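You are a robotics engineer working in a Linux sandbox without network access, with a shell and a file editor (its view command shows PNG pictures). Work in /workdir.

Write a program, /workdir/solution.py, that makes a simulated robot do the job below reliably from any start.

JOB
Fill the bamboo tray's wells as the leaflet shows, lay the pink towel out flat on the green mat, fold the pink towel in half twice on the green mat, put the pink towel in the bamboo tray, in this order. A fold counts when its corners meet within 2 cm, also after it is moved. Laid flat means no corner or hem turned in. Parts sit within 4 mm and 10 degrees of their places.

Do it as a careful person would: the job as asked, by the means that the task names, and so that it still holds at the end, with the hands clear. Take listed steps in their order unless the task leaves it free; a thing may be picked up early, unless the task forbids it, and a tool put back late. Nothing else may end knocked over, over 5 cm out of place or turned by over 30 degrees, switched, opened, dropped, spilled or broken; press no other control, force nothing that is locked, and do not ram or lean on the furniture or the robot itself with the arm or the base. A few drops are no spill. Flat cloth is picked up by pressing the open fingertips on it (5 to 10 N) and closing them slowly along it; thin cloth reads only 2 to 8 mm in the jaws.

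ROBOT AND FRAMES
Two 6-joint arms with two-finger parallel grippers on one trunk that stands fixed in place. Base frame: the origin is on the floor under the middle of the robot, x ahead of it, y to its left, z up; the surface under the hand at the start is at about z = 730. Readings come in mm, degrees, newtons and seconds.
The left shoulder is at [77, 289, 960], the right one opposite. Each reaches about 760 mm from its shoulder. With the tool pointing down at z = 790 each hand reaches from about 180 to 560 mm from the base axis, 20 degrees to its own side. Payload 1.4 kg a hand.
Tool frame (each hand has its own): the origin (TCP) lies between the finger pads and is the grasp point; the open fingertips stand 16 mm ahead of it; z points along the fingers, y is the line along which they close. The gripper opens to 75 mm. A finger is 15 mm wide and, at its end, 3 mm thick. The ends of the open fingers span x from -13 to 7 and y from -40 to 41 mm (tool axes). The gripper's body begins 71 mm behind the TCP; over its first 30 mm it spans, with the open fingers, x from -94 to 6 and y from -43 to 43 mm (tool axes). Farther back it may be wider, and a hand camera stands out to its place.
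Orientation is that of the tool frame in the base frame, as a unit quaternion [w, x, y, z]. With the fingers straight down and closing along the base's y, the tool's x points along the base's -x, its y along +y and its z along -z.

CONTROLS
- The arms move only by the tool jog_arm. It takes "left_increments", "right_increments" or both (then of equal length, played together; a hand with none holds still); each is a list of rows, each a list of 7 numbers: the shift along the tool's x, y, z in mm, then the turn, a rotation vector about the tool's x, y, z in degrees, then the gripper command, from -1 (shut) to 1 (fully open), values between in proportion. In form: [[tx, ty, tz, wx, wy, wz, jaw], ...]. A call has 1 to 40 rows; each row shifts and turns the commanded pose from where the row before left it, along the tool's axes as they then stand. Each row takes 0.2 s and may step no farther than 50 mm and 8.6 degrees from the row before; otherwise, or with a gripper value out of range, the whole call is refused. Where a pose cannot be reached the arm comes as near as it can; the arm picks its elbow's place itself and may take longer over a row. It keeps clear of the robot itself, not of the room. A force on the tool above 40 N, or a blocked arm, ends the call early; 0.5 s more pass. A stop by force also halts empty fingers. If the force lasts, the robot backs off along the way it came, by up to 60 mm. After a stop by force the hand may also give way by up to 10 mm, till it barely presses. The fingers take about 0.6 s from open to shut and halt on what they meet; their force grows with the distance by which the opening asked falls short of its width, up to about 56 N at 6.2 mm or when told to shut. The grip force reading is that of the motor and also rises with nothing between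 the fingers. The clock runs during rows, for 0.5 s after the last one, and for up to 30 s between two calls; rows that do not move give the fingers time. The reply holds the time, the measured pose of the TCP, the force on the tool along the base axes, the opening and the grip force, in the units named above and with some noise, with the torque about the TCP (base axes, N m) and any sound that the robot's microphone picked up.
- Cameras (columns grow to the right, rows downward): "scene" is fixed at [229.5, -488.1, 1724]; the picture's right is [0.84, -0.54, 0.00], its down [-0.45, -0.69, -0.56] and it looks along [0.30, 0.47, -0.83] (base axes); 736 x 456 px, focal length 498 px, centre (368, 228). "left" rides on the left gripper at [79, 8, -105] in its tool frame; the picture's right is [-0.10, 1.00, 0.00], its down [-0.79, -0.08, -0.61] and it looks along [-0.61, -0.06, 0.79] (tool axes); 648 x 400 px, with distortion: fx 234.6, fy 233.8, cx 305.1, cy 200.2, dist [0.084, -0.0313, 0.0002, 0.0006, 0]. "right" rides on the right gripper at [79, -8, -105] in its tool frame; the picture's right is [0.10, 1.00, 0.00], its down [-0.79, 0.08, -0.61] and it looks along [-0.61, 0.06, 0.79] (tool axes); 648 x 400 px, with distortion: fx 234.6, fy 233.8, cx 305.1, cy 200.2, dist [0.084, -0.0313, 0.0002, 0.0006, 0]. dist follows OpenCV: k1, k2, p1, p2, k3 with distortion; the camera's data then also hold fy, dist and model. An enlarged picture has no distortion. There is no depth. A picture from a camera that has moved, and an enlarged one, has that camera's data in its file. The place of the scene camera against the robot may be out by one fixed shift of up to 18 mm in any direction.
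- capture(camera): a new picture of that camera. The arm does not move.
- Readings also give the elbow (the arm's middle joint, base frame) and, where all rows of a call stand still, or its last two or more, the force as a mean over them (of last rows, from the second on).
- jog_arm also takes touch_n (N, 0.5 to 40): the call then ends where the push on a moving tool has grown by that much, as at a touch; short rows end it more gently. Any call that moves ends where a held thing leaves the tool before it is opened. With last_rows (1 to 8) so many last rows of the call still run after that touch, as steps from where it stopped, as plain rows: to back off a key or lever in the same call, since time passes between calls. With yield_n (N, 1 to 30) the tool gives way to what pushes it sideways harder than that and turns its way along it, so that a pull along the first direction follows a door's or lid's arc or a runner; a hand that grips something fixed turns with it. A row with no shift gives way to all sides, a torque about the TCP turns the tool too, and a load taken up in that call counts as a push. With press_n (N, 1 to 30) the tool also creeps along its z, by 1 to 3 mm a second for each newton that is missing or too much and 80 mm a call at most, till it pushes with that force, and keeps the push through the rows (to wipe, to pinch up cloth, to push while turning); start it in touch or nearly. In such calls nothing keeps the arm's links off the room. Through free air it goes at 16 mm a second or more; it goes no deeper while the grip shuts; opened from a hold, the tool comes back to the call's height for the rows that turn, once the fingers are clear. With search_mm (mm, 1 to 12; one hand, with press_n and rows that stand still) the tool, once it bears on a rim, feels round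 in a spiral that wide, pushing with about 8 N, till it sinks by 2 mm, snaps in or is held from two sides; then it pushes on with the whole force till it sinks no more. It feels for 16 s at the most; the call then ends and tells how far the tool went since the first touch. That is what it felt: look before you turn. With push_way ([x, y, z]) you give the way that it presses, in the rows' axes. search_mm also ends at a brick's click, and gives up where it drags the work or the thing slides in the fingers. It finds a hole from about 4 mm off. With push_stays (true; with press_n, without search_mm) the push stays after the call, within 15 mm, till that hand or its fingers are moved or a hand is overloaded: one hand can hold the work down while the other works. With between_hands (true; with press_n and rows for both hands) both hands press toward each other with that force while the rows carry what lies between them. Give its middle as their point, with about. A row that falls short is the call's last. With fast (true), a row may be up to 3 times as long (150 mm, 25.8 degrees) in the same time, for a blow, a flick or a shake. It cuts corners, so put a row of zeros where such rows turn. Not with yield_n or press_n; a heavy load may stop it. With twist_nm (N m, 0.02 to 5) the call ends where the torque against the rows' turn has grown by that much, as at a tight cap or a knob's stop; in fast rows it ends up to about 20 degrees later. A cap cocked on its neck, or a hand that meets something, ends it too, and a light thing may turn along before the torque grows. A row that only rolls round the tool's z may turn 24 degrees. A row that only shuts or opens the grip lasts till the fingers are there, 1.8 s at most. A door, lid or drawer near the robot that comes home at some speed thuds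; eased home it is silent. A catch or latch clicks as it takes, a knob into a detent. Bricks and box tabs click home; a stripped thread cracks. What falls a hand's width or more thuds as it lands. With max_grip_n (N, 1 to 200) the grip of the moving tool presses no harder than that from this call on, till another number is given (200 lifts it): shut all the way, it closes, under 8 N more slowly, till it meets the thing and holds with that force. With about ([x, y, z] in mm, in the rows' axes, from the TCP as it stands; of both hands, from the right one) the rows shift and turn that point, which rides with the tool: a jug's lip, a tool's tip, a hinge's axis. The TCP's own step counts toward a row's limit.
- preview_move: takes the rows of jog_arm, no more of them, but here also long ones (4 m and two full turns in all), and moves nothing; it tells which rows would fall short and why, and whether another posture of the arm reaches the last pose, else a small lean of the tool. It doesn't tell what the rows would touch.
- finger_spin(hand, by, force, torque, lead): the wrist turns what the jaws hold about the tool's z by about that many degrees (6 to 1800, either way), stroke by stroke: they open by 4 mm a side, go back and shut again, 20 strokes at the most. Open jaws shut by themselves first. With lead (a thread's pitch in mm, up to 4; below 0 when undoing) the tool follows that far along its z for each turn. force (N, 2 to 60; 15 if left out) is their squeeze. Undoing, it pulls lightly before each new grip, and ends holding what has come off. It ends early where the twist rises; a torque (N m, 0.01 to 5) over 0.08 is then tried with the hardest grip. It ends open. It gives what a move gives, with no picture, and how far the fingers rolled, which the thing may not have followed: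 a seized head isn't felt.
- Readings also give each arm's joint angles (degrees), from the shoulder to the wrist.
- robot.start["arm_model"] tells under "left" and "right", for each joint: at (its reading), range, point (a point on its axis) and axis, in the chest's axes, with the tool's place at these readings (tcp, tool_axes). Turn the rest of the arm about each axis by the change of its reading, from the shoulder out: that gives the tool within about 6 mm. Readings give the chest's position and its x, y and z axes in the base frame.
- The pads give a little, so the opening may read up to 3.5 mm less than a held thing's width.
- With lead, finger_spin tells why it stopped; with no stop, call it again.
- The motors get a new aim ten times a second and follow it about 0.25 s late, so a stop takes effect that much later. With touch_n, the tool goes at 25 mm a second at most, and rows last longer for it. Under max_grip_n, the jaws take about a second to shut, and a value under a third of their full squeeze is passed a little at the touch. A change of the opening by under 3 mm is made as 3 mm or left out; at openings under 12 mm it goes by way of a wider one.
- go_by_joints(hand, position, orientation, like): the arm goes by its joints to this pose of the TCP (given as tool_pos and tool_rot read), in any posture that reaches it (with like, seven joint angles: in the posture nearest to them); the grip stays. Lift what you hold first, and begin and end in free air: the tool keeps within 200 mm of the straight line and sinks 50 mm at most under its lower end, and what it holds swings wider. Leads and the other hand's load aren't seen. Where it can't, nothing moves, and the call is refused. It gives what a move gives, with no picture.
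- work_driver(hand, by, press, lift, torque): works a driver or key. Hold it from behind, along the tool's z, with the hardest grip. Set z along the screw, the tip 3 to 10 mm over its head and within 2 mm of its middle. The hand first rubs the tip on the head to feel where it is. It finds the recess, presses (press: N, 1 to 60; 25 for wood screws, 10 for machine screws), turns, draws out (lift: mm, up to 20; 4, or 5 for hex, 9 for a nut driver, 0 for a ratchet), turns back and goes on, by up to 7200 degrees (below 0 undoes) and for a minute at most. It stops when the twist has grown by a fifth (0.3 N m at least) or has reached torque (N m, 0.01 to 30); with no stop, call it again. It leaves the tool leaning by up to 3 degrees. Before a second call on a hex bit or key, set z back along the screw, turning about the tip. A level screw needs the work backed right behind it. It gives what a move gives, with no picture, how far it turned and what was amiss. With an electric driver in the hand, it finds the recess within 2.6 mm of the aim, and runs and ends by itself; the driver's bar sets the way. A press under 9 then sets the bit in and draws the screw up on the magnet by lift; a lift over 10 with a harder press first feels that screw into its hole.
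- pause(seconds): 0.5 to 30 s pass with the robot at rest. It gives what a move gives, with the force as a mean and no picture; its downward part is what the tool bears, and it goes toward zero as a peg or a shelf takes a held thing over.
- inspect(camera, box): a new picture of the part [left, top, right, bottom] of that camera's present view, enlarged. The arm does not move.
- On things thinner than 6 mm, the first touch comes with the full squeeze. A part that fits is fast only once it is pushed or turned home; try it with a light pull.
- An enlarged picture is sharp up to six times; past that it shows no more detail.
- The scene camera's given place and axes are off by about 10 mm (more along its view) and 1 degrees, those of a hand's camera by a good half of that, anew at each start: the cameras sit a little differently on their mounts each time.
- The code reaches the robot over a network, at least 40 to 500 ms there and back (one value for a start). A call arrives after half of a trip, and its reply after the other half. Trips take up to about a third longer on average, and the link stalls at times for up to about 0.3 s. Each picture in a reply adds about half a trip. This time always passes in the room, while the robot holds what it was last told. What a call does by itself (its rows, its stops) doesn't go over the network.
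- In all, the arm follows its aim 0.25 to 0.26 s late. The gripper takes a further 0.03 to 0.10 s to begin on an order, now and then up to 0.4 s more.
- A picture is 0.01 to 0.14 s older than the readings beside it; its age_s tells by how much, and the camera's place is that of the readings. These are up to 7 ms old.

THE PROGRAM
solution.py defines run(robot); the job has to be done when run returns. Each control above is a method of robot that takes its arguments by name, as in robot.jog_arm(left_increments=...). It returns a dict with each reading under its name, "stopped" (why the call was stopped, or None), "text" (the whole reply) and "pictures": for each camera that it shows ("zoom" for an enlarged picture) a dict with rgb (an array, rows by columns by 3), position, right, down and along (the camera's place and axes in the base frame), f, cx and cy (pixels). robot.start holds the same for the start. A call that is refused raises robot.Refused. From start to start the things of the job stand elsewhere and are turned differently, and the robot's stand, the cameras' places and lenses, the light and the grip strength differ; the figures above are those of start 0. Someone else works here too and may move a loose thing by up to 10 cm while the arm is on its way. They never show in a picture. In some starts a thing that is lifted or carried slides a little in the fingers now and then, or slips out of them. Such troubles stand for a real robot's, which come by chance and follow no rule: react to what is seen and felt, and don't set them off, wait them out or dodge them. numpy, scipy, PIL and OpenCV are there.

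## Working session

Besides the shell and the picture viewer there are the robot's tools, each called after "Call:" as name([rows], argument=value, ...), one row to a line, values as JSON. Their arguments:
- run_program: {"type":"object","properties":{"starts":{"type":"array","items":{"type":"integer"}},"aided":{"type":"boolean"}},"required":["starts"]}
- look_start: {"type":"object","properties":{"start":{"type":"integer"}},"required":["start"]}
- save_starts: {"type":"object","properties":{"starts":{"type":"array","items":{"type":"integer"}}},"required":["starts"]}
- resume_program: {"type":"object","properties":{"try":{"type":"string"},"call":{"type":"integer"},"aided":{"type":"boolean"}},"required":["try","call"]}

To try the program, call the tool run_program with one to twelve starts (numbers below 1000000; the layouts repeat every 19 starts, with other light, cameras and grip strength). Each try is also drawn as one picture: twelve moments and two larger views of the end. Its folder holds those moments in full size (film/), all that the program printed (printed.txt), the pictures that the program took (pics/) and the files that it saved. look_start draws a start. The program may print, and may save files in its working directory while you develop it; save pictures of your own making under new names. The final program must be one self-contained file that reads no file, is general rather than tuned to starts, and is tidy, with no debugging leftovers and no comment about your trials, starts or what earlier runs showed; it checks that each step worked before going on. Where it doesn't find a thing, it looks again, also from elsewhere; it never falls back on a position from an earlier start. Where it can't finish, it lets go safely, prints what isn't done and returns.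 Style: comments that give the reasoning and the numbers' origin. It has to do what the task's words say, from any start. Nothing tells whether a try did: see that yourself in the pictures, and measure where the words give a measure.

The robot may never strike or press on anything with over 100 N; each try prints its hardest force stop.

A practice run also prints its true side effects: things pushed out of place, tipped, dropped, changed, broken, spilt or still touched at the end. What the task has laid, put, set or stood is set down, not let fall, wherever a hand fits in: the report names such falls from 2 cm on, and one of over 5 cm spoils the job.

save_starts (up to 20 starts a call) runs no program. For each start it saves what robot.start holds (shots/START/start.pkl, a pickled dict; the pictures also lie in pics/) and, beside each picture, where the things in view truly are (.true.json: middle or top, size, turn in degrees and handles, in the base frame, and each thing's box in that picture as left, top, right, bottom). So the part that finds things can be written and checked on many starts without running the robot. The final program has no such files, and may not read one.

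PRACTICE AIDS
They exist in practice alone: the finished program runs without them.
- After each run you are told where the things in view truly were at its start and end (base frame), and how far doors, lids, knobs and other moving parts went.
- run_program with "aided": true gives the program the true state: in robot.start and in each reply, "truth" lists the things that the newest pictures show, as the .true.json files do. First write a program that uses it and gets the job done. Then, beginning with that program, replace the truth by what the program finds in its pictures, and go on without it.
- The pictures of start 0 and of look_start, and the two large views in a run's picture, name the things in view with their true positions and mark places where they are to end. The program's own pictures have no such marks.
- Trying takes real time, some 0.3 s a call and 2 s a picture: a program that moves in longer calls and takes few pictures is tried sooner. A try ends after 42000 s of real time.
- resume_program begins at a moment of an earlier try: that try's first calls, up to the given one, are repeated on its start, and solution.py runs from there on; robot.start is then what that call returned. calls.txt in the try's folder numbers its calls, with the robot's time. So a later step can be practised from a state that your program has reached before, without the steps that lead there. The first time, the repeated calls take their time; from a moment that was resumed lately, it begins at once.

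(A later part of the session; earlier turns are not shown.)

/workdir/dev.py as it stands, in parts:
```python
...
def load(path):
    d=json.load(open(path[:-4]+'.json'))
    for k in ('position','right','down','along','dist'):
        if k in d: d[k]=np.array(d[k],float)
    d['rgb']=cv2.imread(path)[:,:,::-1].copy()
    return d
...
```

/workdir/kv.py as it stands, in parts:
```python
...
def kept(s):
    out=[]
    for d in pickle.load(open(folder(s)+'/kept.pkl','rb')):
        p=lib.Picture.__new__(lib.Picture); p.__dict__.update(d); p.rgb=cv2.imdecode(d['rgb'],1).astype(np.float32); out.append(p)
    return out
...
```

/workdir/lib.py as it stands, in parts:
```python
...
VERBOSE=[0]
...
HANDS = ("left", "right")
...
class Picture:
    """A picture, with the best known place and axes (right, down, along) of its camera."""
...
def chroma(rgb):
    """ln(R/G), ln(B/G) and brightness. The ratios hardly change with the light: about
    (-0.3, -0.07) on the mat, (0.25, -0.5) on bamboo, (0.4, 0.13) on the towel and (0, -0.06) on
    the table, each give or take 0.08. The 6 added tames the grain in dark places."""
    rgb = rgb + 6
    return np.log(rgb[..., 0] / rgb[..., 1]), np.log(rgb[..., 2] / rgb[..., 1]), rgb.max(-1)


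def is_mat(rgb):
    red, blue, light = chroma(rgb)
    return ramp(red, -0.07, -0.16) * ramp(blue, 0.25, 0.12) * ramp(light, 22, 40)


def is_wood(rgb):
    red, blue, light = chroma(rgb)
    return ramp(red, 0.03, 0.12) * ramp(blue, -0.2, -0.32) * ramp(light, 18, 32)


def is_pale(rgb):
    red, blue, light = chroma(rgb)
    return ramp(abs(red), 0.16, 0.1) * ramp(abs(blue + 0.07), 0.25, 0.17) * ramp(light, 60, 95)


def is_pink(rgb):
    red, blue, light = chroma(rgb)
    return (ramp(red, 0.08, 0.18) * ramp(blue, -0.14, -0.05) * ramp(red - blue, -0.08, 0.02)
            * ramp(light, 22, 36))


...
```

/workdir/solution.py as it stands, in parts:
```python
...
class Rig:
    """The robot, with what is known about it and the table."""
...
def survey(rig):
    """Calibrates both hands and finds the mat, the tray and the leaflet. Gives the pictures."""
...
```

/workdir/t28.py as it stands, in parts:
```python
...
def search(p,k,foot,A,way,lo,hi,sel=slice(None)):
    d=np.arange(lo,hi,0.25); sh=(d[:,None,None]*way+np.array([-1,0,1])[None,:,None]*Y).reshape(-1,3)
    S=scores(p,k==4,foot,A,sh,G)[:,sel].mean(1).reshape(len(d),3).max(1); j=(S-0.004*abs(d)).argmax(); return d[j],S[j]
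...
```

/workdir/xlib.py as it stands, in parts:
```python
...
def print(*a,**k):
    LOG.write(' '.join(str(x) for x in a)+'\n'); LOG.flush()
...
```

```bash
cd /workdir && cp final_115.txt solution.py && cat > sv.py <<'E'
import pickle,cv2,numpy as np,sys,lib
np.set_printoptions(suppress=True,precision=1,linewidth=200)
def unp(d): d=dict(d); d['rgb']=cv2.imdecode(d['rgb'],-1); return d
class Fake:
    Refused=Exception
    def __init__(s,path):
        s.D=pickle.load(open(path,'rb')); s.start=dict(s.D['start']); s.start['pictures']={k:unp(v) for k,v in s.start['pictures'].items()}; s.i=-1
    def capture(s,camera): return {'pictures':{camera:unp(s.D['views'][s.i][camera][0])}}
    def inspect(s,camera,box): return {'pictures':{'zoom':unp(s.D['views'][s.i][camera][1])}}
def mk(path):
    R=Fake(path); rig=lib.Rig(R)
    def travel(*a,**k): R.i+=1
    rig.travel=travel; return rig
if __name__=='__main__':
    lib.VERBOSE[0]=1
    for p in sys.argv[1:]:
        print(p); rig=mk(f'runs/{p}/survey.pkl')
        try: lib.survey(rig); print('OK',rig.robot.i,rig.calibration.mat,rig.calibration.tray,rig.leaflet)
        except lib.Trouble as e: print('FAIL',e)
        print(rig.calibration.state)
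        V=rig.robot.D['views']
        im=np.vstack([np.hstack([cv2.resize(unp(V[i][h][j])['rgb'],(400,247)) for i in range(4)]) for h in('left','right') for j in (0,1)])
        cv2.imwrite(f'v/sv_{p}.png',im[...,::-1])
E
python3 sv.py 116_start218 116_start181
```

```text
116_start218
observe 8 [166   0   0] 264 29.8
observe 8 [228   0   0] 288 8.8
observe 8 [405   0   0] 507 24.4
observe 8 [316   0   0] 398 34.7
fits [array([500., 225., -20.]), array([415., 240.,   0.]), array([580., 315.,   0.]), array([415.,  95.,   0.])] [0, 228, 405, 316]
observe 1 [93  0  0] 96 1.4
observe 1 [94  0  0] 128 5.8
observe 1 [66  0  0] 73 0.1
observe 1 [65  0  0] 66 11.6
observe 1 [38  0  0] 39 0.5
observe 1 [1 0 0] 8 5.8
observe 1 [25  0  0] 29 0.2
observe 1 [48  0  0] 68 14.6
observe 8 [401 255   6] 980 9.6
observe 8 [398 309 265] 1441 19.6
fits [array([ 405., -275.,   90.]), array([ 405., -275.,  -90.])] [6, 265]
observe 1 [93 25 72] 210 0.4
observe 1 [62 56  8] 297 36.5
observe 1 [67 22  0] 115 2.5
observe 1 [48 95 49] 262 33.0
observe 1 [38  0  3] 45 0.3
observe 1 [ 1 82 33] 194 3.7
observe 1 [26 25 44] 149 17.1
observe 1 [46 46 36] 242 5.2
OK 3 [511.9 275.6  -1.3] [ 389.  -275.8  -92.1] [650. -90. -10.]
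[   0.3    1.4    0.7    0.3    0.8   -2.6   -1.7   -1.6    0.8   -0.4   -0.2   -0.4    0.     0.     0.     0.     0.     0.     2.1   -1.9    1.3    1.5   -2.1   -1.5   -8.8   -4.6    3.7    0.1
    2.2    0.7    0.     0.     0.     0.     0.     0.   511.9  275.6   -1.3  389.  -275.8  -92.1]
116_start181
observe 8 [648   0   0] 664 5.9
observe 8 [653   0   0] 665 5.1
fits [array([435.,  55.,   2.]), array([475.,  50.,   0.])] [648, 653]
observe 1 [57  0  0] 57 0.3
observe 1 [89  0  0] 89 0.2
observe 1 [121   0   0] 121 2.0
observe 1 [148   0   0] 149 0.9
observe 1 [65  0  0] 66 2.3
observe 1 [58  0  0] 58 0.5
observe 1 [51  0  0] 52 0.2
observe 1 [74  0  0] 74 0.8
observe 8 [658 467  20] 1234 0.6
observe 8 [658 521 562] 1791 1.4
fits [array([ 365., -250.,   90.]), array([ 365., -250.,  -90.])] [20, 562]
observe 1 [57 69 97] 230 0.5
observe 1 [89 91 74] 255 1.8
observe 1 [121  35   0] 159 0.9
observe 1 [147  81 100] 356 1.9
observe 1 [65 22 20] 112 1.2
observe 1 [58 78 97] 251 1.4
observe 1 [51 48 66] 179 0.3
observe 1 [ 73  82 100] 255 0.6
OK 3 [461.8  71.3   0.8] [ 356.5 -250.6  -89.1] [590.  90. -14.]
[  -0.1   -0.2   -0.1    0.7   -1.6    1.2    0.1   -1.1   16.9    0.1   -0.3    0.7    0.    -0.     0.     0.     0.1    0.1    1.5   -0.5   -0.2   -1.3    1.8    3.3   -5.1    3.9   -2.7    0.2
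    0.4   -0.7    0.    -0.     0.     0.    -0.2   -0.   461.8   71.3    0.8  356.5 -250.6  -89.1]
```

View /workdir/v/sv_116_start218.png

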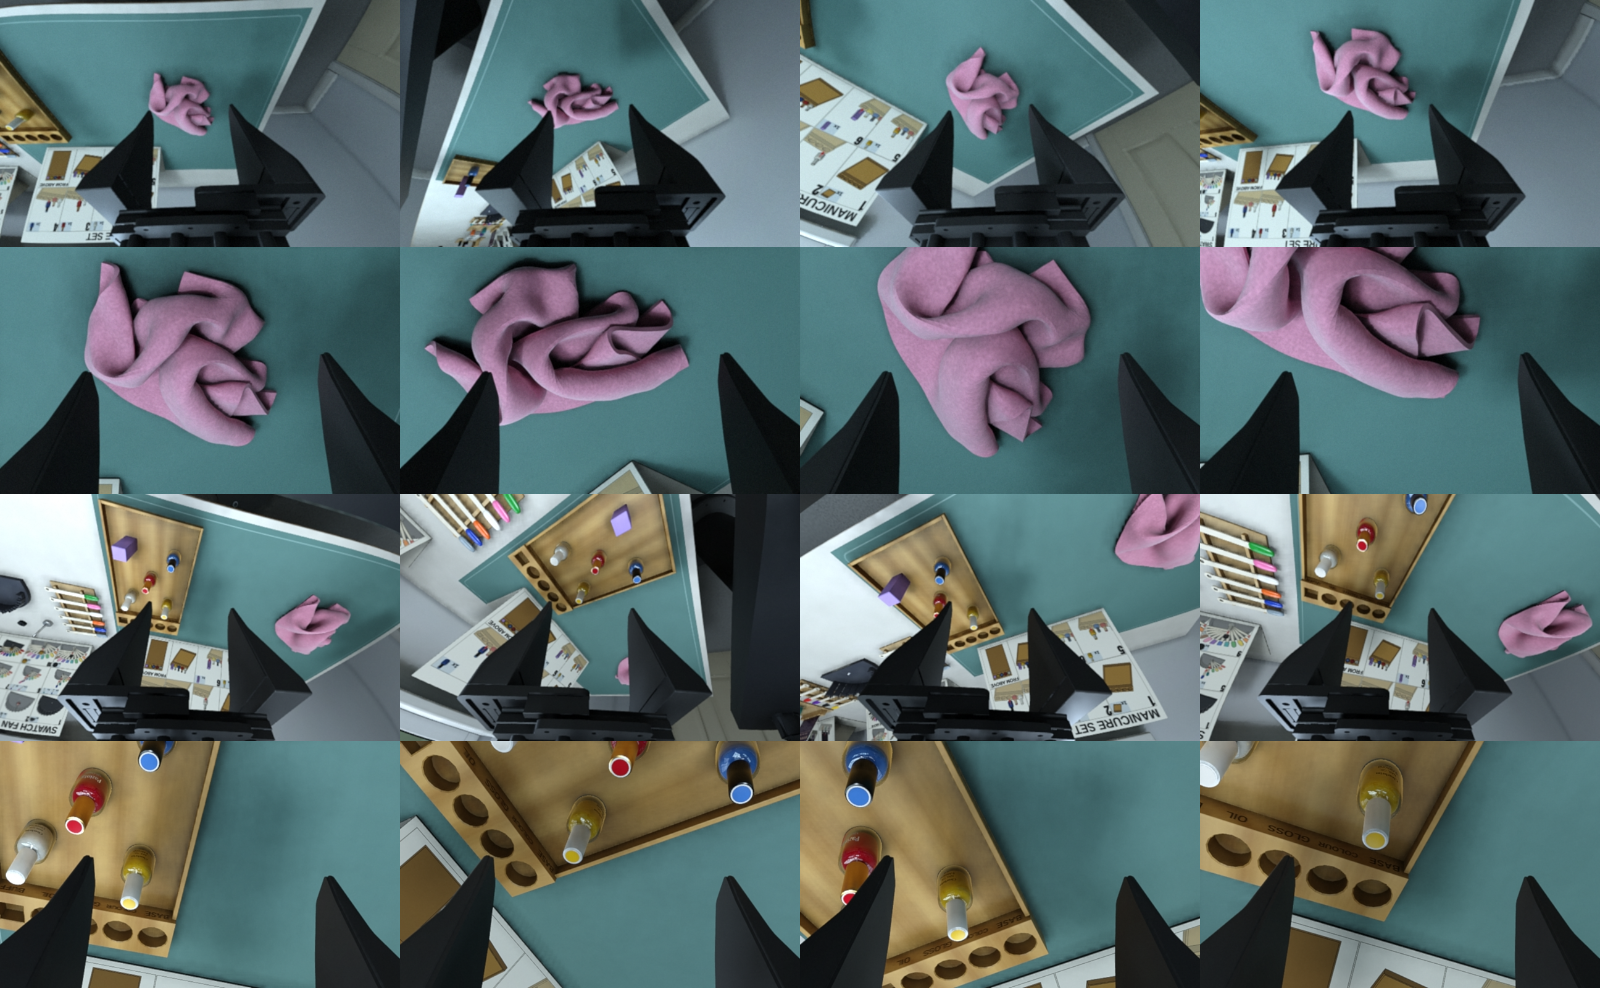

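View /workdir/v/sv_116_start181.png

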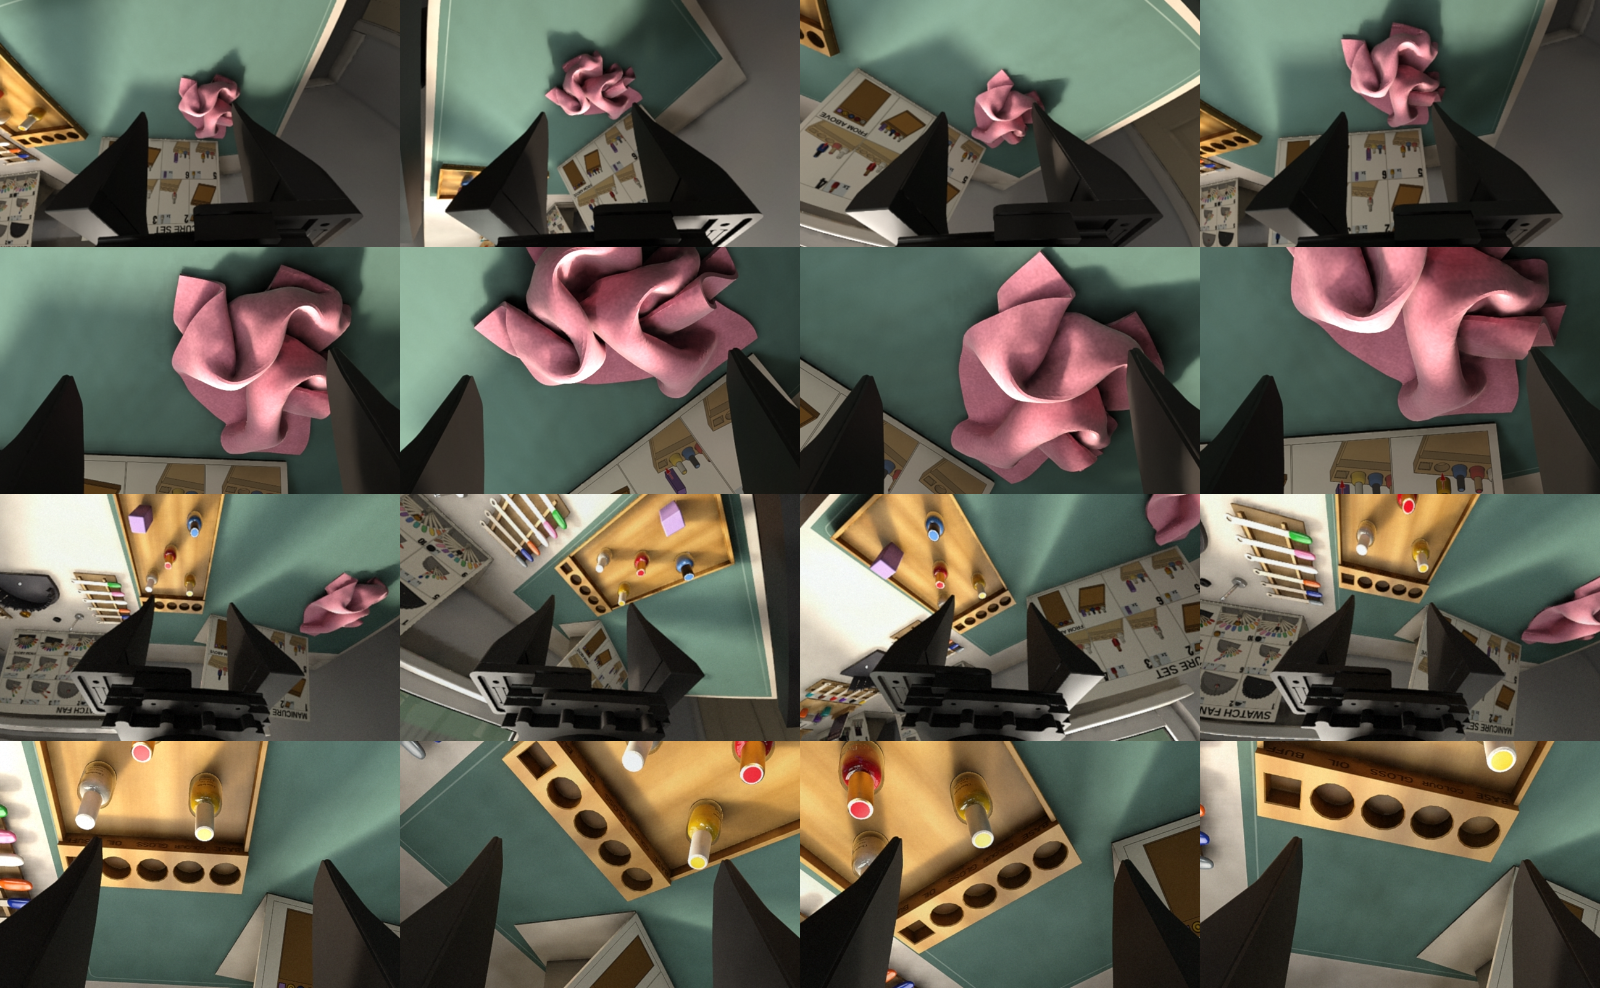

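```bash
cd /workdir && cat > t115.py <<'E'
from sv import *
from lib import *
rig=mk('runs/116_start218/survey.pkl'); V=rig.robot.D['views']
rows=[]
for h in HANDS:
    r=[]
    for i in range(3):
        p=Picture(unp(V[i][h][0])); m=np.stack([is_pink(p.rgb)+is_wood(p.rgb)*.6+is_pale(p.rgb),is_mat(p.rgb)*.7+is_pale(p.rgb)+.4*is_wood(p.rgb),is_pale(p.rgb)+.6*is_pink(p.rgb)],-1)
        r.append(cv2.resize((np.clip(m,0,1)*255).astype('uint8'),(400,247)))
    rows.append(np.hstack(r))
cv2.imwrite('v/a.png',np.vstack(rows)[...,::-1])
s=648/400
def at(h,i,x,y):
    p=Picture(unp(V[i][h][0])); x=int(x*s); y=int(y*s); c=p.rgb[y-1:y+2,x-1:x+2].mean((0,1)); return c.round(), [round(float(a),2) for a in chroma(c)]
print('L mat',at('left',0,120,60),'floor',at('left',0,330,140),at('left',0,350,60),at('left',3,370,120),'table',at('left',1,315,105),at('left',1,30,220),at('left',0,190,177),'towel',at('left',0,175,118))
print('R mat',at('right',0,250,70),'floor',at('right',0,350,200),'table',at('right',0,40,40),at('right',1,50,110),'towel',at('right',0,300,130))
E
python3 t115.py
```

```text
L mat (array([ 90., 139., 146.], dtype=float32), [-0.42, 0.04, 151.71]) floor (array([ 79.,  94., 102.], dtype=float32), [-0.16, 0.08, 107.84]) (array([81., 89., 82.], dtype=float32), [-0.09, -0.07, 94.96]) (array([ 91., 107., 117.], dtype=float32), [-0.15, 0.08, 122.9]) table (array([158., 176., 180.], dtype=float32), [-0.1, 0.02, 186.06]) (array([199., 223., 232.], dtype=float32), [-0.11, 0.04, 238.14]) (array([155., 172., 177.], dtype=float32), [-0.1, 0.02, 182.57]) towel (array([185., 148., 183.], dtype=float32), [0.22, 0.21, 191.02])
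R mat (array([100., 149., 153.], dtype=float32), [-0.38, 0.02, 158.72]) floor (array([ 90., 102., 109.], dtype=float32), [-0.11, 0.06, 114.77]) table (array([242., 255., 255.], dtype=float32), [-0.05, 0.0, 260.95]) (array([167., 179., 181.], dtype=float32), [-0.06, 0.01, 187.38]) towel (array([156., 113., 140.], dtype=float32), [0.31, 0.2, 162.43])
```

View /workdir/v/a.png

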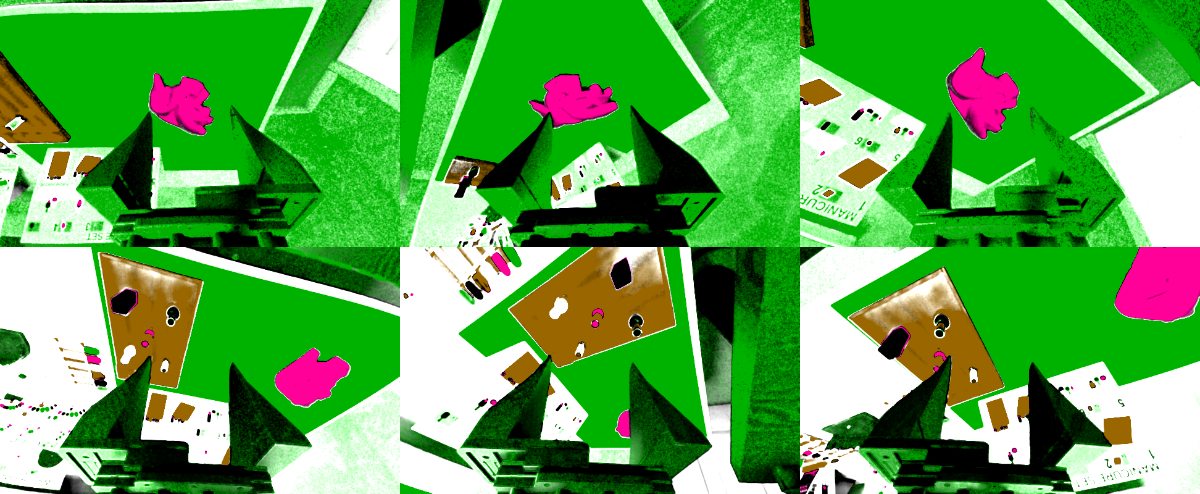

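```bash
cd /workdir && ls shots | wc -l; find runs -name kept.pkl -size +1M | wc -l; grep -n "chroma\|\.rgb" p4_parts.py p5_towel.py p6_cloth.py; cat > t116.py <<'E'
import glob,pickle,cv2,numpy as np,re,os
from lib import *
seen={}
for f in sorted(glob.glob('runs/*/kept.pkl'),key=os.path.getsize):
    st=int(re.search(r'start(\d+)',f).group(1))
    if st in seen or os.path.getsize(f)<1e6: continue
    try: K=[k for k in pickle.load(open(f,'rb')) if k['tag']=='survey']
    except Exception: continue
    if not K: continue
    out=[]
    for h in HANDS:
        rgb=np.vstack([cv2.resize(cv2.imdecode(k['rgb'],-1).astype('float32'),None,fx=1/8,fy=1/8,interpolation=cv2.INTER_AREA) for k in K if k['hand']==h])
        r,b,l=chroma(rgb); ok=(l>50)&(l<250); g=ok&(r<np.percentile(r[ok],20))
        out+= [np.median(r[g]),np.median(b[g]),(r[ok]<np.median(r[g])+.1).mean()]
    seen[st]=out
A=np.array(list(seen.values())); np.set_printoptions(precision=2,suppress=True,linewidth=200)
print(len(A),sorted(seen)); print(A.mean(0),A.std(0),A.min(0),A.max(0),sep='\n'); print(np.corrcoef(A.T))
from sv import *
for p in ('116_start218','116_start181'):
    V=mk(f'runs/{p}/survey.pkl').robot.D['views']
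    for h in HANDS:
        rgb=np.vstack([cv2.resize(unp(V[i][h][0])['rgb'].astype('float32'),None,fx=1/8,fy=1/8,interpolation=cv2.INTER_AREA) for i in range(4)])
        r,b,l=chroma(rgb); ok=(l>50)&(l<250); g=ok&(r<np.percentile(r[ok],20)); print(p,h,np.median(r[g]).round(2),np.median(b[g]).round(2))
E
python3 t116.py
```

```text
39
208
p4_parts.py:8:    red, blue, light = chroma(rgb)
p4_parts.py:14:    red, blue, _ = chroma(rgb)
p4_parts.py:19:    red, blue, light = chroma(rgb)
p4_parts.py:24:    red, blue, _ = chroma(rgb)
p4_parts.py:30:    red, blue, light = chroma(rgb)
p4_parts.py:35:    red, blue, _ = chroma(rgb)
p4_parts.py:157:    view = cv2.GaussianBlur(picture.rgb, (0, 0), 0.3 * per_mm)
p4_parts.py:158:    view = np.dstack([ramp(chroma(view)[1], -0.1, 0.4)] * 3) if part.square else np.log(view + 25)
88 [0, 1, 2, 3, 4, 5, 6, 7, 8, 9, 10, 11, 12, 13, 14, 15, 16, 17, 18, 19, 20, 22, 23, 24, 25, 26, 27, 28, 29, 31, 32, 33, 36, 40, 42, 45, 46, 51, 68, 97, 98, 99, 100, 101, 102, 103, 104, 105, 106, 107, 108, 109, 110, 111, 112, 113, 114, 116, 117, 118, 121, 122, 123, 124, 126, 129, 131, 133, 136, 137, 138, 139, 140, 141, 142, 180, 189, 191, 194, 199, 200, 202, 203, 204, 205, 210, 211, 212]
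[-0.31 -0.05  0.41 -0.3  -0.04  0.29]
[0.05 0.04 0.05 0.04 0.04 0.05]
[-0.41 -0.16  0.29 -0.45 -0.16  0.19]
[-0.19  0.03  0.51 -0.19  0.05  0.38]
[[ 1.   -0.53 -0.17  0.58 -0.36  0.23]
 [-0.53  1.    0.11 -0.42  0.79 -0.2 ]
 [-0.17  0.11  1.   -0.02  0.02  0.  ]
 [ 0.58 -0.42 -0.02  1.   -0.65  0.15]
 [-0.36  0.79  0.02 -0.65  1.   -0.14]
 [ 0.23 -0.2   0.    0.15 -0.14  1.  ]]
116_start218 left -0.46 0.04
116_start218 right -0.39 0.02
116_start181 left -0.24 -0.1
116_start181 right -0.25 -0.1
```

```bash
cd /workdir && sed -n 1,60p p4_parts.py; grep -n "Picture(" p*.py; cat p6_cloth.py | sed -n 1,400p
```

```text
# ---------------------------------------------------------------------------------------------
# Seeing the parts. They are known by their bodies' colours, since glare can bleach their tops.
# ---------------------------------------------------------------------------------------------

def is_milky(rgb):
    red, blue, light = chroma(rgb)
    return ramp(red, -0.12, -0.05) * ramp(abs(blue + 0.08), 0.26, 0.16) * ramp(
        red, 0.28, 0.2) * ramp(light, 45, 70)


def is_red(rgb):
    red, blue, _ = chroma(rgb)
    return ramp(red, 0.6, 0.85) * ramp(blue, -0.55, -0.35)


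def is_blue(rgb):
    red, blue, light = chroma(rgb)
    return ramp(red, 0.0, -0.1) * ramp(blue, 0.12, 0.22) * ramp(light, 30, 50)


def is_yellow(rgb):
    red, blue, _ = chroma(rgb)
    return ramp(red, 0.58, 0.45) * ramp(blue, -0.8, -1.05)


def is_mauve(rgb):
    """Purple to pink, as the bamboo's glow makes the block's sides."""
    red, blue, light = chroma(rgb)
    return ramp(red, -0.02, 0.05) * ramp(blue, 0.0, 0.08) * ramp(light, 25, 40)


def is_purple(rgb):
    red, blue, _ = chroma(rgb)
    return is_mauve(rgb) * ramp(blue, 0.1, 0.17) * ramp(blue - 0.45 * red, 0.0, 0.07)


# In the leaflet's order, which is also that of the wells. `levels` are (height above the foot,
# radius) of slices that have the part's colour, and `width` is that of its top. It is gripped at
# the height `hold` with the force `grip`: a bottle by its cap, the fingertips ending 4 mm or more
# above its shoulder, and the block low and firmly, so that a push on its foot cannot tilt it.
Part = collections.namedtuple("Part", "name colour levels width hold grip square")
PARTS = (Part("base coat", is_milky, ((74, 5), (58, 5), (43, 7)), 16, 62, 25, False),
         Part("colour coat", is_red, ((23, 11),), 16, 62, 25, False),
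         Part("gloss coat", is_blue, ((25, 11),), 16, 62, 25, False),
         Part("nail oil", is_yellow, ((16, 11),), 16, 62, 25, False),
         Part("sanding block", is_mauve, ((68, 10), (10, 11)), 25, 54, 33, True))
PART_HEIGHT, SHOULDER_HEIGHT, BLOCK_HALF = 74.0, 39.3, 12.2


def ground_at(tray, point):
    """The height of what a part would stand on here: the mat, the tray's floor or a well's."""
    u, v, _ = from_base(tray, point)
    if abs(u) > TRAY_HALF[0] or abs(v) > TRAY_HALF[1]:
        return MAT_Z
    return WELL_FLOOR_Z if v > RACK_FROM_V else TRAY_FLOOR_Z


def spot_part(calibration, pictures, part, around, radius, missed=()):
p2_see.py:338:            camera = Picture(start["pictures"][hand])
p2_see.py:362:        picture = Picture(data, hand)


# ---------------------------------------------------------------------------------------------
# Handling cloth. Places here are those of the point between the fingertips.
# ---------------------------------------------------------------------------------------------

TIP = vec(-3, 0, TIP_AHEAD)  # the middle of the fingers' ends, in tool axes
LEANS = sorted(np.arange(-40, 76, 2.5), key=abs)
HOVER = 100.0  # over the mat, and so over the parts in their wells


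def tip_pose(point, axes):
    return point - axes @ TIP, axes


def tip_of(rig, hand):
    place, axes = rig.pose(hand)
    return place + axes @ TIP


def within_reach(rig, hand, point, axes):
    """The pose with the fingertips at the point, leaned away from the shoulder or toward it, and
    if need be turned, no more than the arm needs. As a last resort it stops short of the point."""
    easy = ARM_BASE[hand] + 380 * unit(at_height(point - ARM_BASE[hand], 0))  # mid-way in its reach
    for short in (0, 12, 25, 50):
        tight, place = [], point + short * unit(at_height(easy - point, 0))
        for swing, angle in itertools.product((0, -15, 15, -30, 30), LEANS):
            pose = tip_pose(place, leaning(turn(Z * swing) @ axes, point - ARM_BASE[hand], angle))
            room = rig.room(hand, *pose)
            if room > 1:
                return pose
            if room > -3:  # the joints' limits and the margins allow for that much
                tight.append((room - (abs(angle) + abs(swing)) / 25, pose))
        if tight:
            return max(tight, key=lambda option: option[0])[1]
        note("unreachable", hand, point, short)  # DEV
    raise Trouble(f"the towel's way is out of the {hand} arm's reach")


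def carry(rig, paths, speed, **options):
    """Leads fingertips through (point, axes) waypoints. Cloth does not mind how the hand leans,
    so the axes give way wherever the arm could not follow otherwise."""
    keys = {hand: [(tip_of(rig, hand), rig.pose(hand)[1]), *path] for hand, path in paths.items()}
    legs = np.max([[length(b[0] - a[0]) for a, b in zip(path, path[1:])]
                   for path in keys.values()], 0)
    poses = {hand: [within_reach(rig, hand, a + part * (b - a),
                                 a_axes @ turn(part * turn_vector(a_axes.T @ b_axes)))
                    for (a, a_axes), (b, b_axes), leg in zip(path, path[1:], legs)
                    for part in np.linspace(0, 1, 2 + int(leg / 50))[1:]]
             for hand, path in keys.items()}
    return rig.move(poses, speed, **options)


def holds_cloth(rig, *hands):
    """Empty jaws read 0 mm; a single hem in them reads 2 mm."""
    return all(1 < rig.width[hand] < 20 for hand in hands)


def bring(rig, paths, speed, **options):
    """carry() for hands that hold the towel. True if they arrived and still hold it."""
    return carry(rig, paths, speed, **options) and holds_cloth(rig, *paths)


def raise_cloth(rig, hands, height):
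    """Lifts what has just been pinched. Pressing leaves the command a degree or two off the hand,
    which would throw a long call off by a centimetre; this short one brings the two together."""
    return bring(rig, {hand: [(at_height(tip_of(rig, hand), MAT_Z + height), rig.pose(hand)[1])]
                       for hand in hands}, 70)


def let_go(rig, hands, opening=44):
    """Opens slowly and draws the fingers out along their length, so that the pinched ridge can
    unroll behind them; then rises clear."""
    rig.grip({hand: np.linspace(0, opening, 4)[1:].clip(min(rig.width[hand], opening)) for hand in hands})
    back = {hand: tip_of(rig, hand) - 45 * rig.pose(hand)[1][:, 2] + 15 * Z for hand in hands}
    carry(rig, {hand: [(back[hand], rig.pose(hand)[1])] for hand in hands}, 60)
    carry(rig, {hand: [(back[hand] + 75 * Z, rig.pose(hand)[1])] for hand in hands}, 150)


def tray_gap(rig, points):
    """The least distance of the points from the tray, in plan."""
    return length(np.maximum(abs(from_base(rig.calibration.tray, points)[:, :2]) - TRAY_HALF, 0)).min()


def clear_of_rim(rig, point, axes, opening):
    """Whether fingers that close on the mat at this point stay 8 mm off the tray's rim and rack,
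    be it outside or inside. Under the towel, the rim would be gripped along with it."""
    pose = tip_pose(at_height(point, MAT_Z + 3), axes)
    fingers = np.vstack([finger_points(pose, width) for width in (0, opening)])
    fingers = fingers[fingers[:, 2] < RACK_Z + 4]
    u, v, _ = from_base(rig.calibration.tray, fingers).T
    return tray_gap(rig, fingers) > 8 or max(abs(u).max() - TRAY_HALF[0], -v.min() - TRAY_HALF[1],
                                             v.max() - RACK_FROM_V) < -16


Pinch = collections.namedtuple("Pinch", "cost hand point axes")


def plan_pinch(rig, hand, point, heading, leeway=0, pitch=0, lean=0 * Z):
    """The tool axes nearest to this heading and pitch with which the hand can pinch at the point;
    the cost is how many degrees off they are, and infinite if there are none. Both fingertips
    must bear, so the hand is only rolled by what `lean` (degrees along a way) asks for."""
    options = [(abs(swing) * 0.6 + abs(tilt - pitch), swing, tilt)
               for swing in range(-leeway, leeway + 1, 10) for tilt in range(-30, 41, 5)]
    for cost, swing, tilt in sorted(options):
        axes = leaning(attitude(heading + swing, tilt), lean, length(lean))
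        if (all(rig.room(hand, *tip_pose(at_height(point, MAT_Z + up), axes)) > 1 for up in (3, HOVER))
                and clear_of_rim(rig, point, axes, 54)):
            return Pinch(cost, hand, at_height(point, MAT_Z), axes)
    return Pinch(math.inf, hand, point, None)


def pinch(rig, cloth, plan, opening, force, radius, aim=lambda picture, point: (point, 0)):
    """Looks from close by whether the towel still lies as it did within `radius` of the planned
    point, presses the open fingertips on it and closes them slowly along it. `aim` may take a
    better point, and a turn of the hand, from that picture. True if the jaws then hold cloth."""
    _, hand, point, axes = plan
    rig.travel({hand: tip_pose(point + HOVER * Z, axes)}, {hand: FULL_OPENING}, rest=2)
    picture = rig.look(hand)
    shift = cloth.shift_seen(picture, point, radius)
    if shift is None:
        return False
    point, swing = aim(picture, point + shift)
    if rig.room(hand, *tip_pose(point + 5 * Z, turn(Z * swing) @ axes)) > -1:
        axes = turn(Z * swing) @ axes
    if not clear_of_rim(rig, point, axes, opening):
        note("RIM")  # DEV
        return False
    # A finger's end reaches 10 mm to either side of its middle, so pitch makes one edge lower.
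    above = tip_pose(point + (18 + 10 * abs(axes[2, 0]) + opening / 2 * abs(axes[2, 1])) * Z, axes)
    rig.move({hand: [above]}, 120, {hand: opening})
    rig.settle({hand: above}, within=1.5, tries=2)
    dev_pinch(rig, hand, "above", point)  # DEV
    for _ in range(4):  # friction can slow the creep, so it goes on till the hand sinks no more
        before = tip_of(rig, hand)[2]
        press_down(rig, hand, force, [opening] * 8)
        if tip_of(rig, hand)[2] > before - 1.5 or tip_of(rig, hand)[2] < MAT_Z + 2:
            break
    dev_pinch(rig, hand, "pressed", point)  # DEV
    # The ridge collapsing between the fingers can pass for a thing lost, which ends the call.
    openings = np.linspace(opening, 0, 9)[1:]
    while len(openings) and not press_down(rig, hand, force, openings):
        openings = openings[1:][openings[1:] < rig.width[hand] - 2]
    dev_pinch(rig, hand, "shut", point)  # DEV
    return holds_cloth(rig, hand)


def release(rig):
    """Ends a move that has not gone as planned: whatever is still held is lowered to the mat, and
    the hands let go and rise clear. The place for that is within reach, clear of the tray, and so
    far from the mat's near edge that the towel cannot slide off the table there."""
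    def awkward(hand, spot):
        return (max(0, 70 - tray_gap(rig, [spot])) + max(0, length((spot - ARM_BASE[hand])[:2]) - 540)
                + max(0, 270 - spot[0], 130 - MAT_HALF[0] - from_base(rig.calibration.mat, spot)[0]))

    def way_down(hand):
        here = tip_of(rig, hand)
        spots = [at_height(here + vec(x, y, 0), MAT_Z + 40)
                 for x in range(-250, 201, 25) for y in range(-100, 401, 25)]
        spot = min(spots, key=lambda spot: length(spot - here) + 10 * awkward(hand, spot))
        return [(point, attitude(bearing(-rig.pose(hand)[1][:, 0])))
                for point in (at_height(spot, here[2]), spot)]

    holding = [hand for hand in HANDS if holds_cloth(rig, hand)]
    if any(tip_of(rig, hand)[2] > MAT_Z + 45 for hand in holding):
        carry(rig, {hand: way_down(hand) for hand in holding}, 100)
    low = [hand for hand in HANDS if rig.width[hand] < 20 or tip_of(rig, hand)[2] < MAT_Z + 80]
    if low:
        let_go(rig, low)


# ---------------------------------------------------------------------------------------------
# Laying the towel out. The work frame has its origin under the middle of the flat towel's near
# hem, and the mat's axes.
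# ---------------------------------------------------------------------------------------------

def footprint(work):
    return to_base(work, [(u, v, MAT_Z) for u in np.linspace(0, TOWEL_SHORT, 7)
                          for v in np.linspace(-TOWEL_LONG / 2, TOWEL_LONG / 2, 7)])


def work_frame(rig):
    """The near hem lies 25 mm inside the mat, and no nearer than x = 258, where a hand's camera
    would meet the robot's beam. With the middle at y = 145 the left hand reaches the towel's right
    end to fold it and the right hand its middle to take it away; the tray may force it leftward."""
    mat = rig.calibration.mat
    u, v, _ = from_base(mat, (258, 145, 0))
    for v in np.arange(min(v, MAT_HALF[1] - 235), MAT_HALF[1] - 225, 5):
        work = to_base(mat, (max(u, 25 - MAT_HALF[0]), v, 0)) + mat[2] * Z
        if tray_gap(rig, footprint(work)) > 45:
            break
    return work


def plan_tip(rig, hand, tip, outward):
    """A heap's tip is pinched across its bisector, with the hand facing `outward` or the heap; in
    the latter case it is pitched forward, to keep the fingers' sloping backs off the heap."""
    return plan_pinch(rig, hand, tip.point + 22 * tip.inward,
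                      bearing(tip.inward) + 180 * outward, 80, 0 if outward else 20)


def pinch_tip(rig, cloth, tip, plan, openings):
    """A tip that slips from between the fingers is tried again with a wider bite, farther in."""
    return any(pinch(rig, cloth, plan._replace(point=plan.point + max(0, opening / 2 - 20) * tip.inward),
                     opening, 8, 60) for opening in openings)


def plan_hem_end(rig, hand, cloth, tip, way, outward, insets):
    """The end of a hem that runs that way from the tip is pinched with the jaws closing along the
    hem; squeezed on the bias, the weave would shear instead of rising. Gives the pinch and which of
    the `insets` from the corner it has: the first, unless the tray or the leaflet is in the way."""
    way = max([unit(way), *tip.sides], key=lambda side: side @ unit(way) + 0.06 * (side @ unit(way) < 0.9999))
    inside, options = np.cross(way, Z) * SIDE[hand] * (1 if outward else -1), []
    for inset in insets:
        near = cloth.outline[length(cloth.outline - tip.point) < inset + 43] - tip.point
        a = (near @ way).min() + inset
        b = min((near @ inside)[abs(near @ way - a) < 15], default=0)
        # Pitched forward, a fingertip bears on its rear edge, 10 mm behind its middle.
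        plan = plan_pinch(rig, hand, tip.point + a * way + (b + (8 if outward else 18)) * inside,
                          bearing(inside) + 180 * outward, 30, 15)
        options.append((plan._replace(cost=plan.cost + inset - insets[0]), inset))
    return min(options, key=lambda option: option[0].cost)


def tow_goal(rig, hand, start, work, side, inset=40):
    """Where a corner is towed to: along the near hem's place to the left (side 1) or the right,
    by 340 mm if the mat, the tray and the arm's reach allow."""
    goals = to_base(work, [(max(inset, 293 - work[0]), side * v, MAT_Z) for v in range(100, 340, 10)])
    for goal, farther in zip(goals, goals[1:]):
        if (length(goal - start) > 340 or tray_gap(rig, [farther]) < 70
                or abs(from_base(rig.calibration.mat, farther)[1]) > MAT_HALF[1] - 30
                or length((farther - ARM_BASE[hand])[:2]) > 500):
            break
    return goal


def tow(rig, hand, goal, work):
    """Draws a held corner low over the mat and leaves it at the goal. That pulls the heap out and
    straightens the hem from this corner to the next."""
    start, side = tip_of(rig, hand), np.sign(from_base(work, goal)[1])
    axes = attitude(work[2] - side * (90 if side == SIDE[hand] else 35), 15)
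    # Bowing toward the robot, the way draws the heap's far end into reach.
    bend = vec(goal[0], (start[1] + goal[1]) / 2, MAT_Z + 70)
    if bring(rig, {hand: [(bend, axes), (goal + 45 * Z - 25 * side * Y, axes), (goal + 12 * Z, axes)]},
             130, rest=1):
        let_go(rig, [hand], 36)


def hang_and_lay(rig, hand, over, drop, tail, goal, heading):
    """Lifts the towel by way of the point `over` till it hangs free, `drop` mm long, above `tail`,
    and lays it down from there to the goal. Its end grazes the mat at first, and so trails instead
    of curling under."""
    def way(*stages):
        return [(tail + part * (goal - tail) + z * Z, attitude(heading)) for part, z in stages]

    halfway = over, attitude((bearing(-rig.pose(hand)[1][:, 0]) + heading) / 2)
    if (raise_cloth(rig, [hand], 60)
            and bring(rig, {hand: [halfway, *way((0, drop + 40))]}, 150, rest=4)
            and dev_span(rig, "hung")  # DEV
            and bring(rig, {hand: way((0, drop + 5), (0.27, 0.85 * drop), (0.66, 0.41 * drop),
                                      (0.9, 50), (1, 16))}, 130, rest=1)):
        let_go(rig, [hand], 40)


def lay_anew(rig, hand, middle, work):
    """Lays the towel, which one hand has pinched somewhere and which hangs about 365 mm from
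    there, down leftward. From the tray it is first lifted clear of the parts. The right hand
    reaches to y = 270."""
    over = at_height(middle, MAT_Z + (200 if tray_gap(rig, [tip_of(rig, hand)]) else 450))
    tail, goal = to_base(work, [(90, -190, MAT_Z), (90, 175, MAT_Z)] if hand == "left"
                         else [(240, -185, MAT_Z), (50, min(125, 270 - work[1]), MAT_Z)])
    hang_and_lay(rig, hand, over, 365, tail, goal, bearing(goal - tail) - 90)


def spread(rig, work, outward, insets):
    """Lifts the towel by the held ends of a long hem and lays it down with the same face up,
    dragging it a little so that it comes to lie smooth. The hem that is held ends as the far one
    if the hands face `outward`."""
    def way(*stages):
        # The hem is taut at this span: besides the inset, each pair of jaws takes up 8 mm of it.
        return {hand: [(to_base(work, (min(TOWEL_SHORT + 25, limit) - u if outward else u,
                                       SIDE[hand] * (TOWEL_LONG / 2 - 8 - inset), MAT_Z + z)),
                        attitude(work[2], 15, SIDE[hand] * roll)) for u, z, roll in stages]
                for hand, inset in zip(HANDS, insets)}

    # The hanging hem is to touch down 50 mm beyond its place, but 20 mm short of the leaflet.
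    limit = TOWEL_SHORT + 50
    if rig.leaflet is not None:
        foot = from_base(work, to_base(rig.leaflet, np.linspace(-Y, Y, 29) * LEAFLET_HALF))
        limit = min([limit] + [u - 20 for u, v, _ in foot if abs(v) < TOWEL_LONG / 2 + 10])
    far = TOWEL_SHORT + 50 if outward else max(TOWEL_SHORT, limit)
    note("SPREAD", outward, limit, insets)  # DEV
    if (raise_cloth(rig, HANDS, 50)
            and bring(rig, way((170, TOWEL_SHORT + 35, 0), (far, TOWEL_SHORT + 20, 0)), 130, rest=2)
            and dev_span(rig, "hang")  # DEV
            and bring(rig, way((far - 5, 262, 0), (far - 70, 232, 0), (105, 115, 0), (45, 42, 12),
                               (15, 16, 18)), 130, rest=1)):
        return let_go(rig, HANDS, 40)
    # If one corner has slipped out up in the air, the other is brought to the middle, off the tray.
    for hand in HANDS:
        if holds_cloth(rig, hand) and not holds_cloth(rig, other(hand)) and tip_of(rig, hand)[2] > MAT_Z + 30:
            note("SLIPPED", other(hand))  # DEV
            rig.grip({other(hand): FULL_OPENING})
            rig.travel({other(hand): rest_pose(other(hand))})
            carry(rig, {hand: [(to_base(work, (130, 0, MAT_Z + 300)), attitude(work[2]))]}, 130)


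class Spreader:
    """Works toward a flat towel, a move at a time."""

    def __init__(self, rig):
        self.rig = rig
        self.missed = []  # where pinches have come up empty
        self.best = 0.0  # the most of the towel's area that has lain open since it last hung
        self.idle = 0  # how many moves in a row have not added to that
        self.outward = None  # the side from which it was last spread
        self.towed = False

    def move(self, cloth, work, doubled):
        """Both hands spread the towel if they can take the ends of a long hem. If they cannot, or
        if that leads nowhere, it is shaken out; a heap is towed, but only once, as more would just
        crumple it. `doubled` tells that the far side is known to be a crease."""
        share = cloth.area / (TOWEL_LONG * TOWEL_SHORT)
        self.idle = 0 if share > self.best + 0.05 else self.idle + 1
        self.best = max(self.best, share)
        if tray_gap(self.rig, [cloth.outline.mean(0)]) == 0:
            self._fetch(cloth, work)
        elif self.idle >= (5 if share > 0.8 else 2) or not self._spread(cloth, work, share > 0.8, doubled):
            self.best, self.outward = 0.0, None
            ways = (self._tow, self._shake) if share < 0.34 and not self.towed else (self._shake, self._tow)
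            if not any(way(cloth, work) for way in ways):
                self._fetch(cloth, work)

    def _doubt(self, *tips):
        return 25 * sum(length(tip.point - point) < 30 for tip in tips for point in self.missed)

    def _spread(self, cloth, work, nearly_flat, doubled):
        rig, hems, options = self.rig, long_hems(cloth), []
        for score, *tips in hems[:4]:
            way = tips[0].point - tips[1].point
            if (score > max(-75, hems[0][0] - 70 - 60 * doubled) and length(way) > 320
                    and abs(bearing(way) - 90) < 70):
                outward = np.cross(way, cloth.outline.mean(0) - tips[1].point)[2] > 0
                # An edge that has just been held in vain had a doubled corner in the jaws, unless it
                # is a crease. Some way from such a corner the layers have parted.
                again = outward == self.outward and not nearly_flat
                plans, insets = zip(*[plan_hem_end(rig, hand, cloth, tip, -SIDE[hand] * way, outward,
                                                   (27, 50, 75, 100)[3 * (again and tip.square < 0.5):])
                                      for hand, tip in zip(HANDS, tips)])
                note("PAIR", score, *[tip.point for tip in tips], outward, [p.cost for p in plans], insets)  # DEV
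                cost = sum(plan.cost for plan in plans)
                # The far hem has the preference, unless it is known to be a crease. A side that
                # has brought no gain may be a crease too, so then the other has its turn.
                if cost < 140:
                    cost = (cost / 2 - score + self._doubt(*tips) + (150 if doubled else -20) * outward
                            + 100 * (self.idle % 2 and outward == self.outward))
                    options.append((cost, tips, plans, outward, insets))
        if not options:
            return False
        _, tips, plans, outward, insets = min(options, key=lambda option: option[0])
        rig.travel({"right": rest_pose("right")})
        for tip, plan in zip(tips, plans):
            # The narrowest bite that holds is the likeliest to hold one layer only.
            if not any(pinch(rig, cloth, plan, opening, 8, 70) for opening in (34, 44, 54)):
                self.missed.append(tip.point)
                return True
        self.outward, self.missed = outward, []
        spread(rig, work, outward, insets)
        return True

    def _shake(self, cloth, work):
        """Hung by any point, the towel falls open, and laid down it trails a true corner. Hung by
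        that, its hems fall straight. A corner is sharp and sticks far out. False if the left hand
        can reach none."""
        rig, middle = self.rig, cloth.outline.mean(0)
        options = [(tip.blunt + self._doubt(tip) - 0.3 * length(tip.point - middle) - 0.1 * tip.point[1]
                    + plan.cost / 2, tip, plan, outward)
                   for tip in cloth.tips() for outward in (False, True)
                   for plan in [plan_tip(rig, "left", tip, outward)]]
        cost, tip, plan, outward = min(options, key=lambda option: option[0], default=[math.inf] * 4)
        if cost == math.inf:
            return False
        # From the mat's left end it is laid to the right, by its diagonal's length if that leaves
        # the corner well clear of the tray.
        left = min(330, MAT_HALF[1] - 30 - from_base(rig.calibration.mat, at_height(work, 0))[1])
        goals = to_base(work, [(45, left - v, MAT_Z) for v in range(470, 300, -10)])
        goal = next((goal for goal in goals if tray_gap(rig, [goal]) > 90), goals[-1])
        tail = to_base(work, (130 + min(100, 2 * length(goal - goals[0])), left, MAT_Z))
        note("SHAKE", plan.point, outward, goal, tail)  # DEV
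        rig.travel({"right": rest_pose("right")})
        if pinch_tip(rig, cloth, tip, plan, (32, 40, 56)):
            self.missed = []
            hang_and_lay(rig, "left", (plan.point + tail) / 2 + 290 * Z, 480, tail, goal, work[2])
        else:
            self.missed.append(tip.point)
        return True

    def _tow(self, cloth, work):
        """A heap is pulled out by a sharp tip on the robot's side, which need not cross the rest.
        The tip should go a long way, and straight away from the heap. False if none is in reach."""
```

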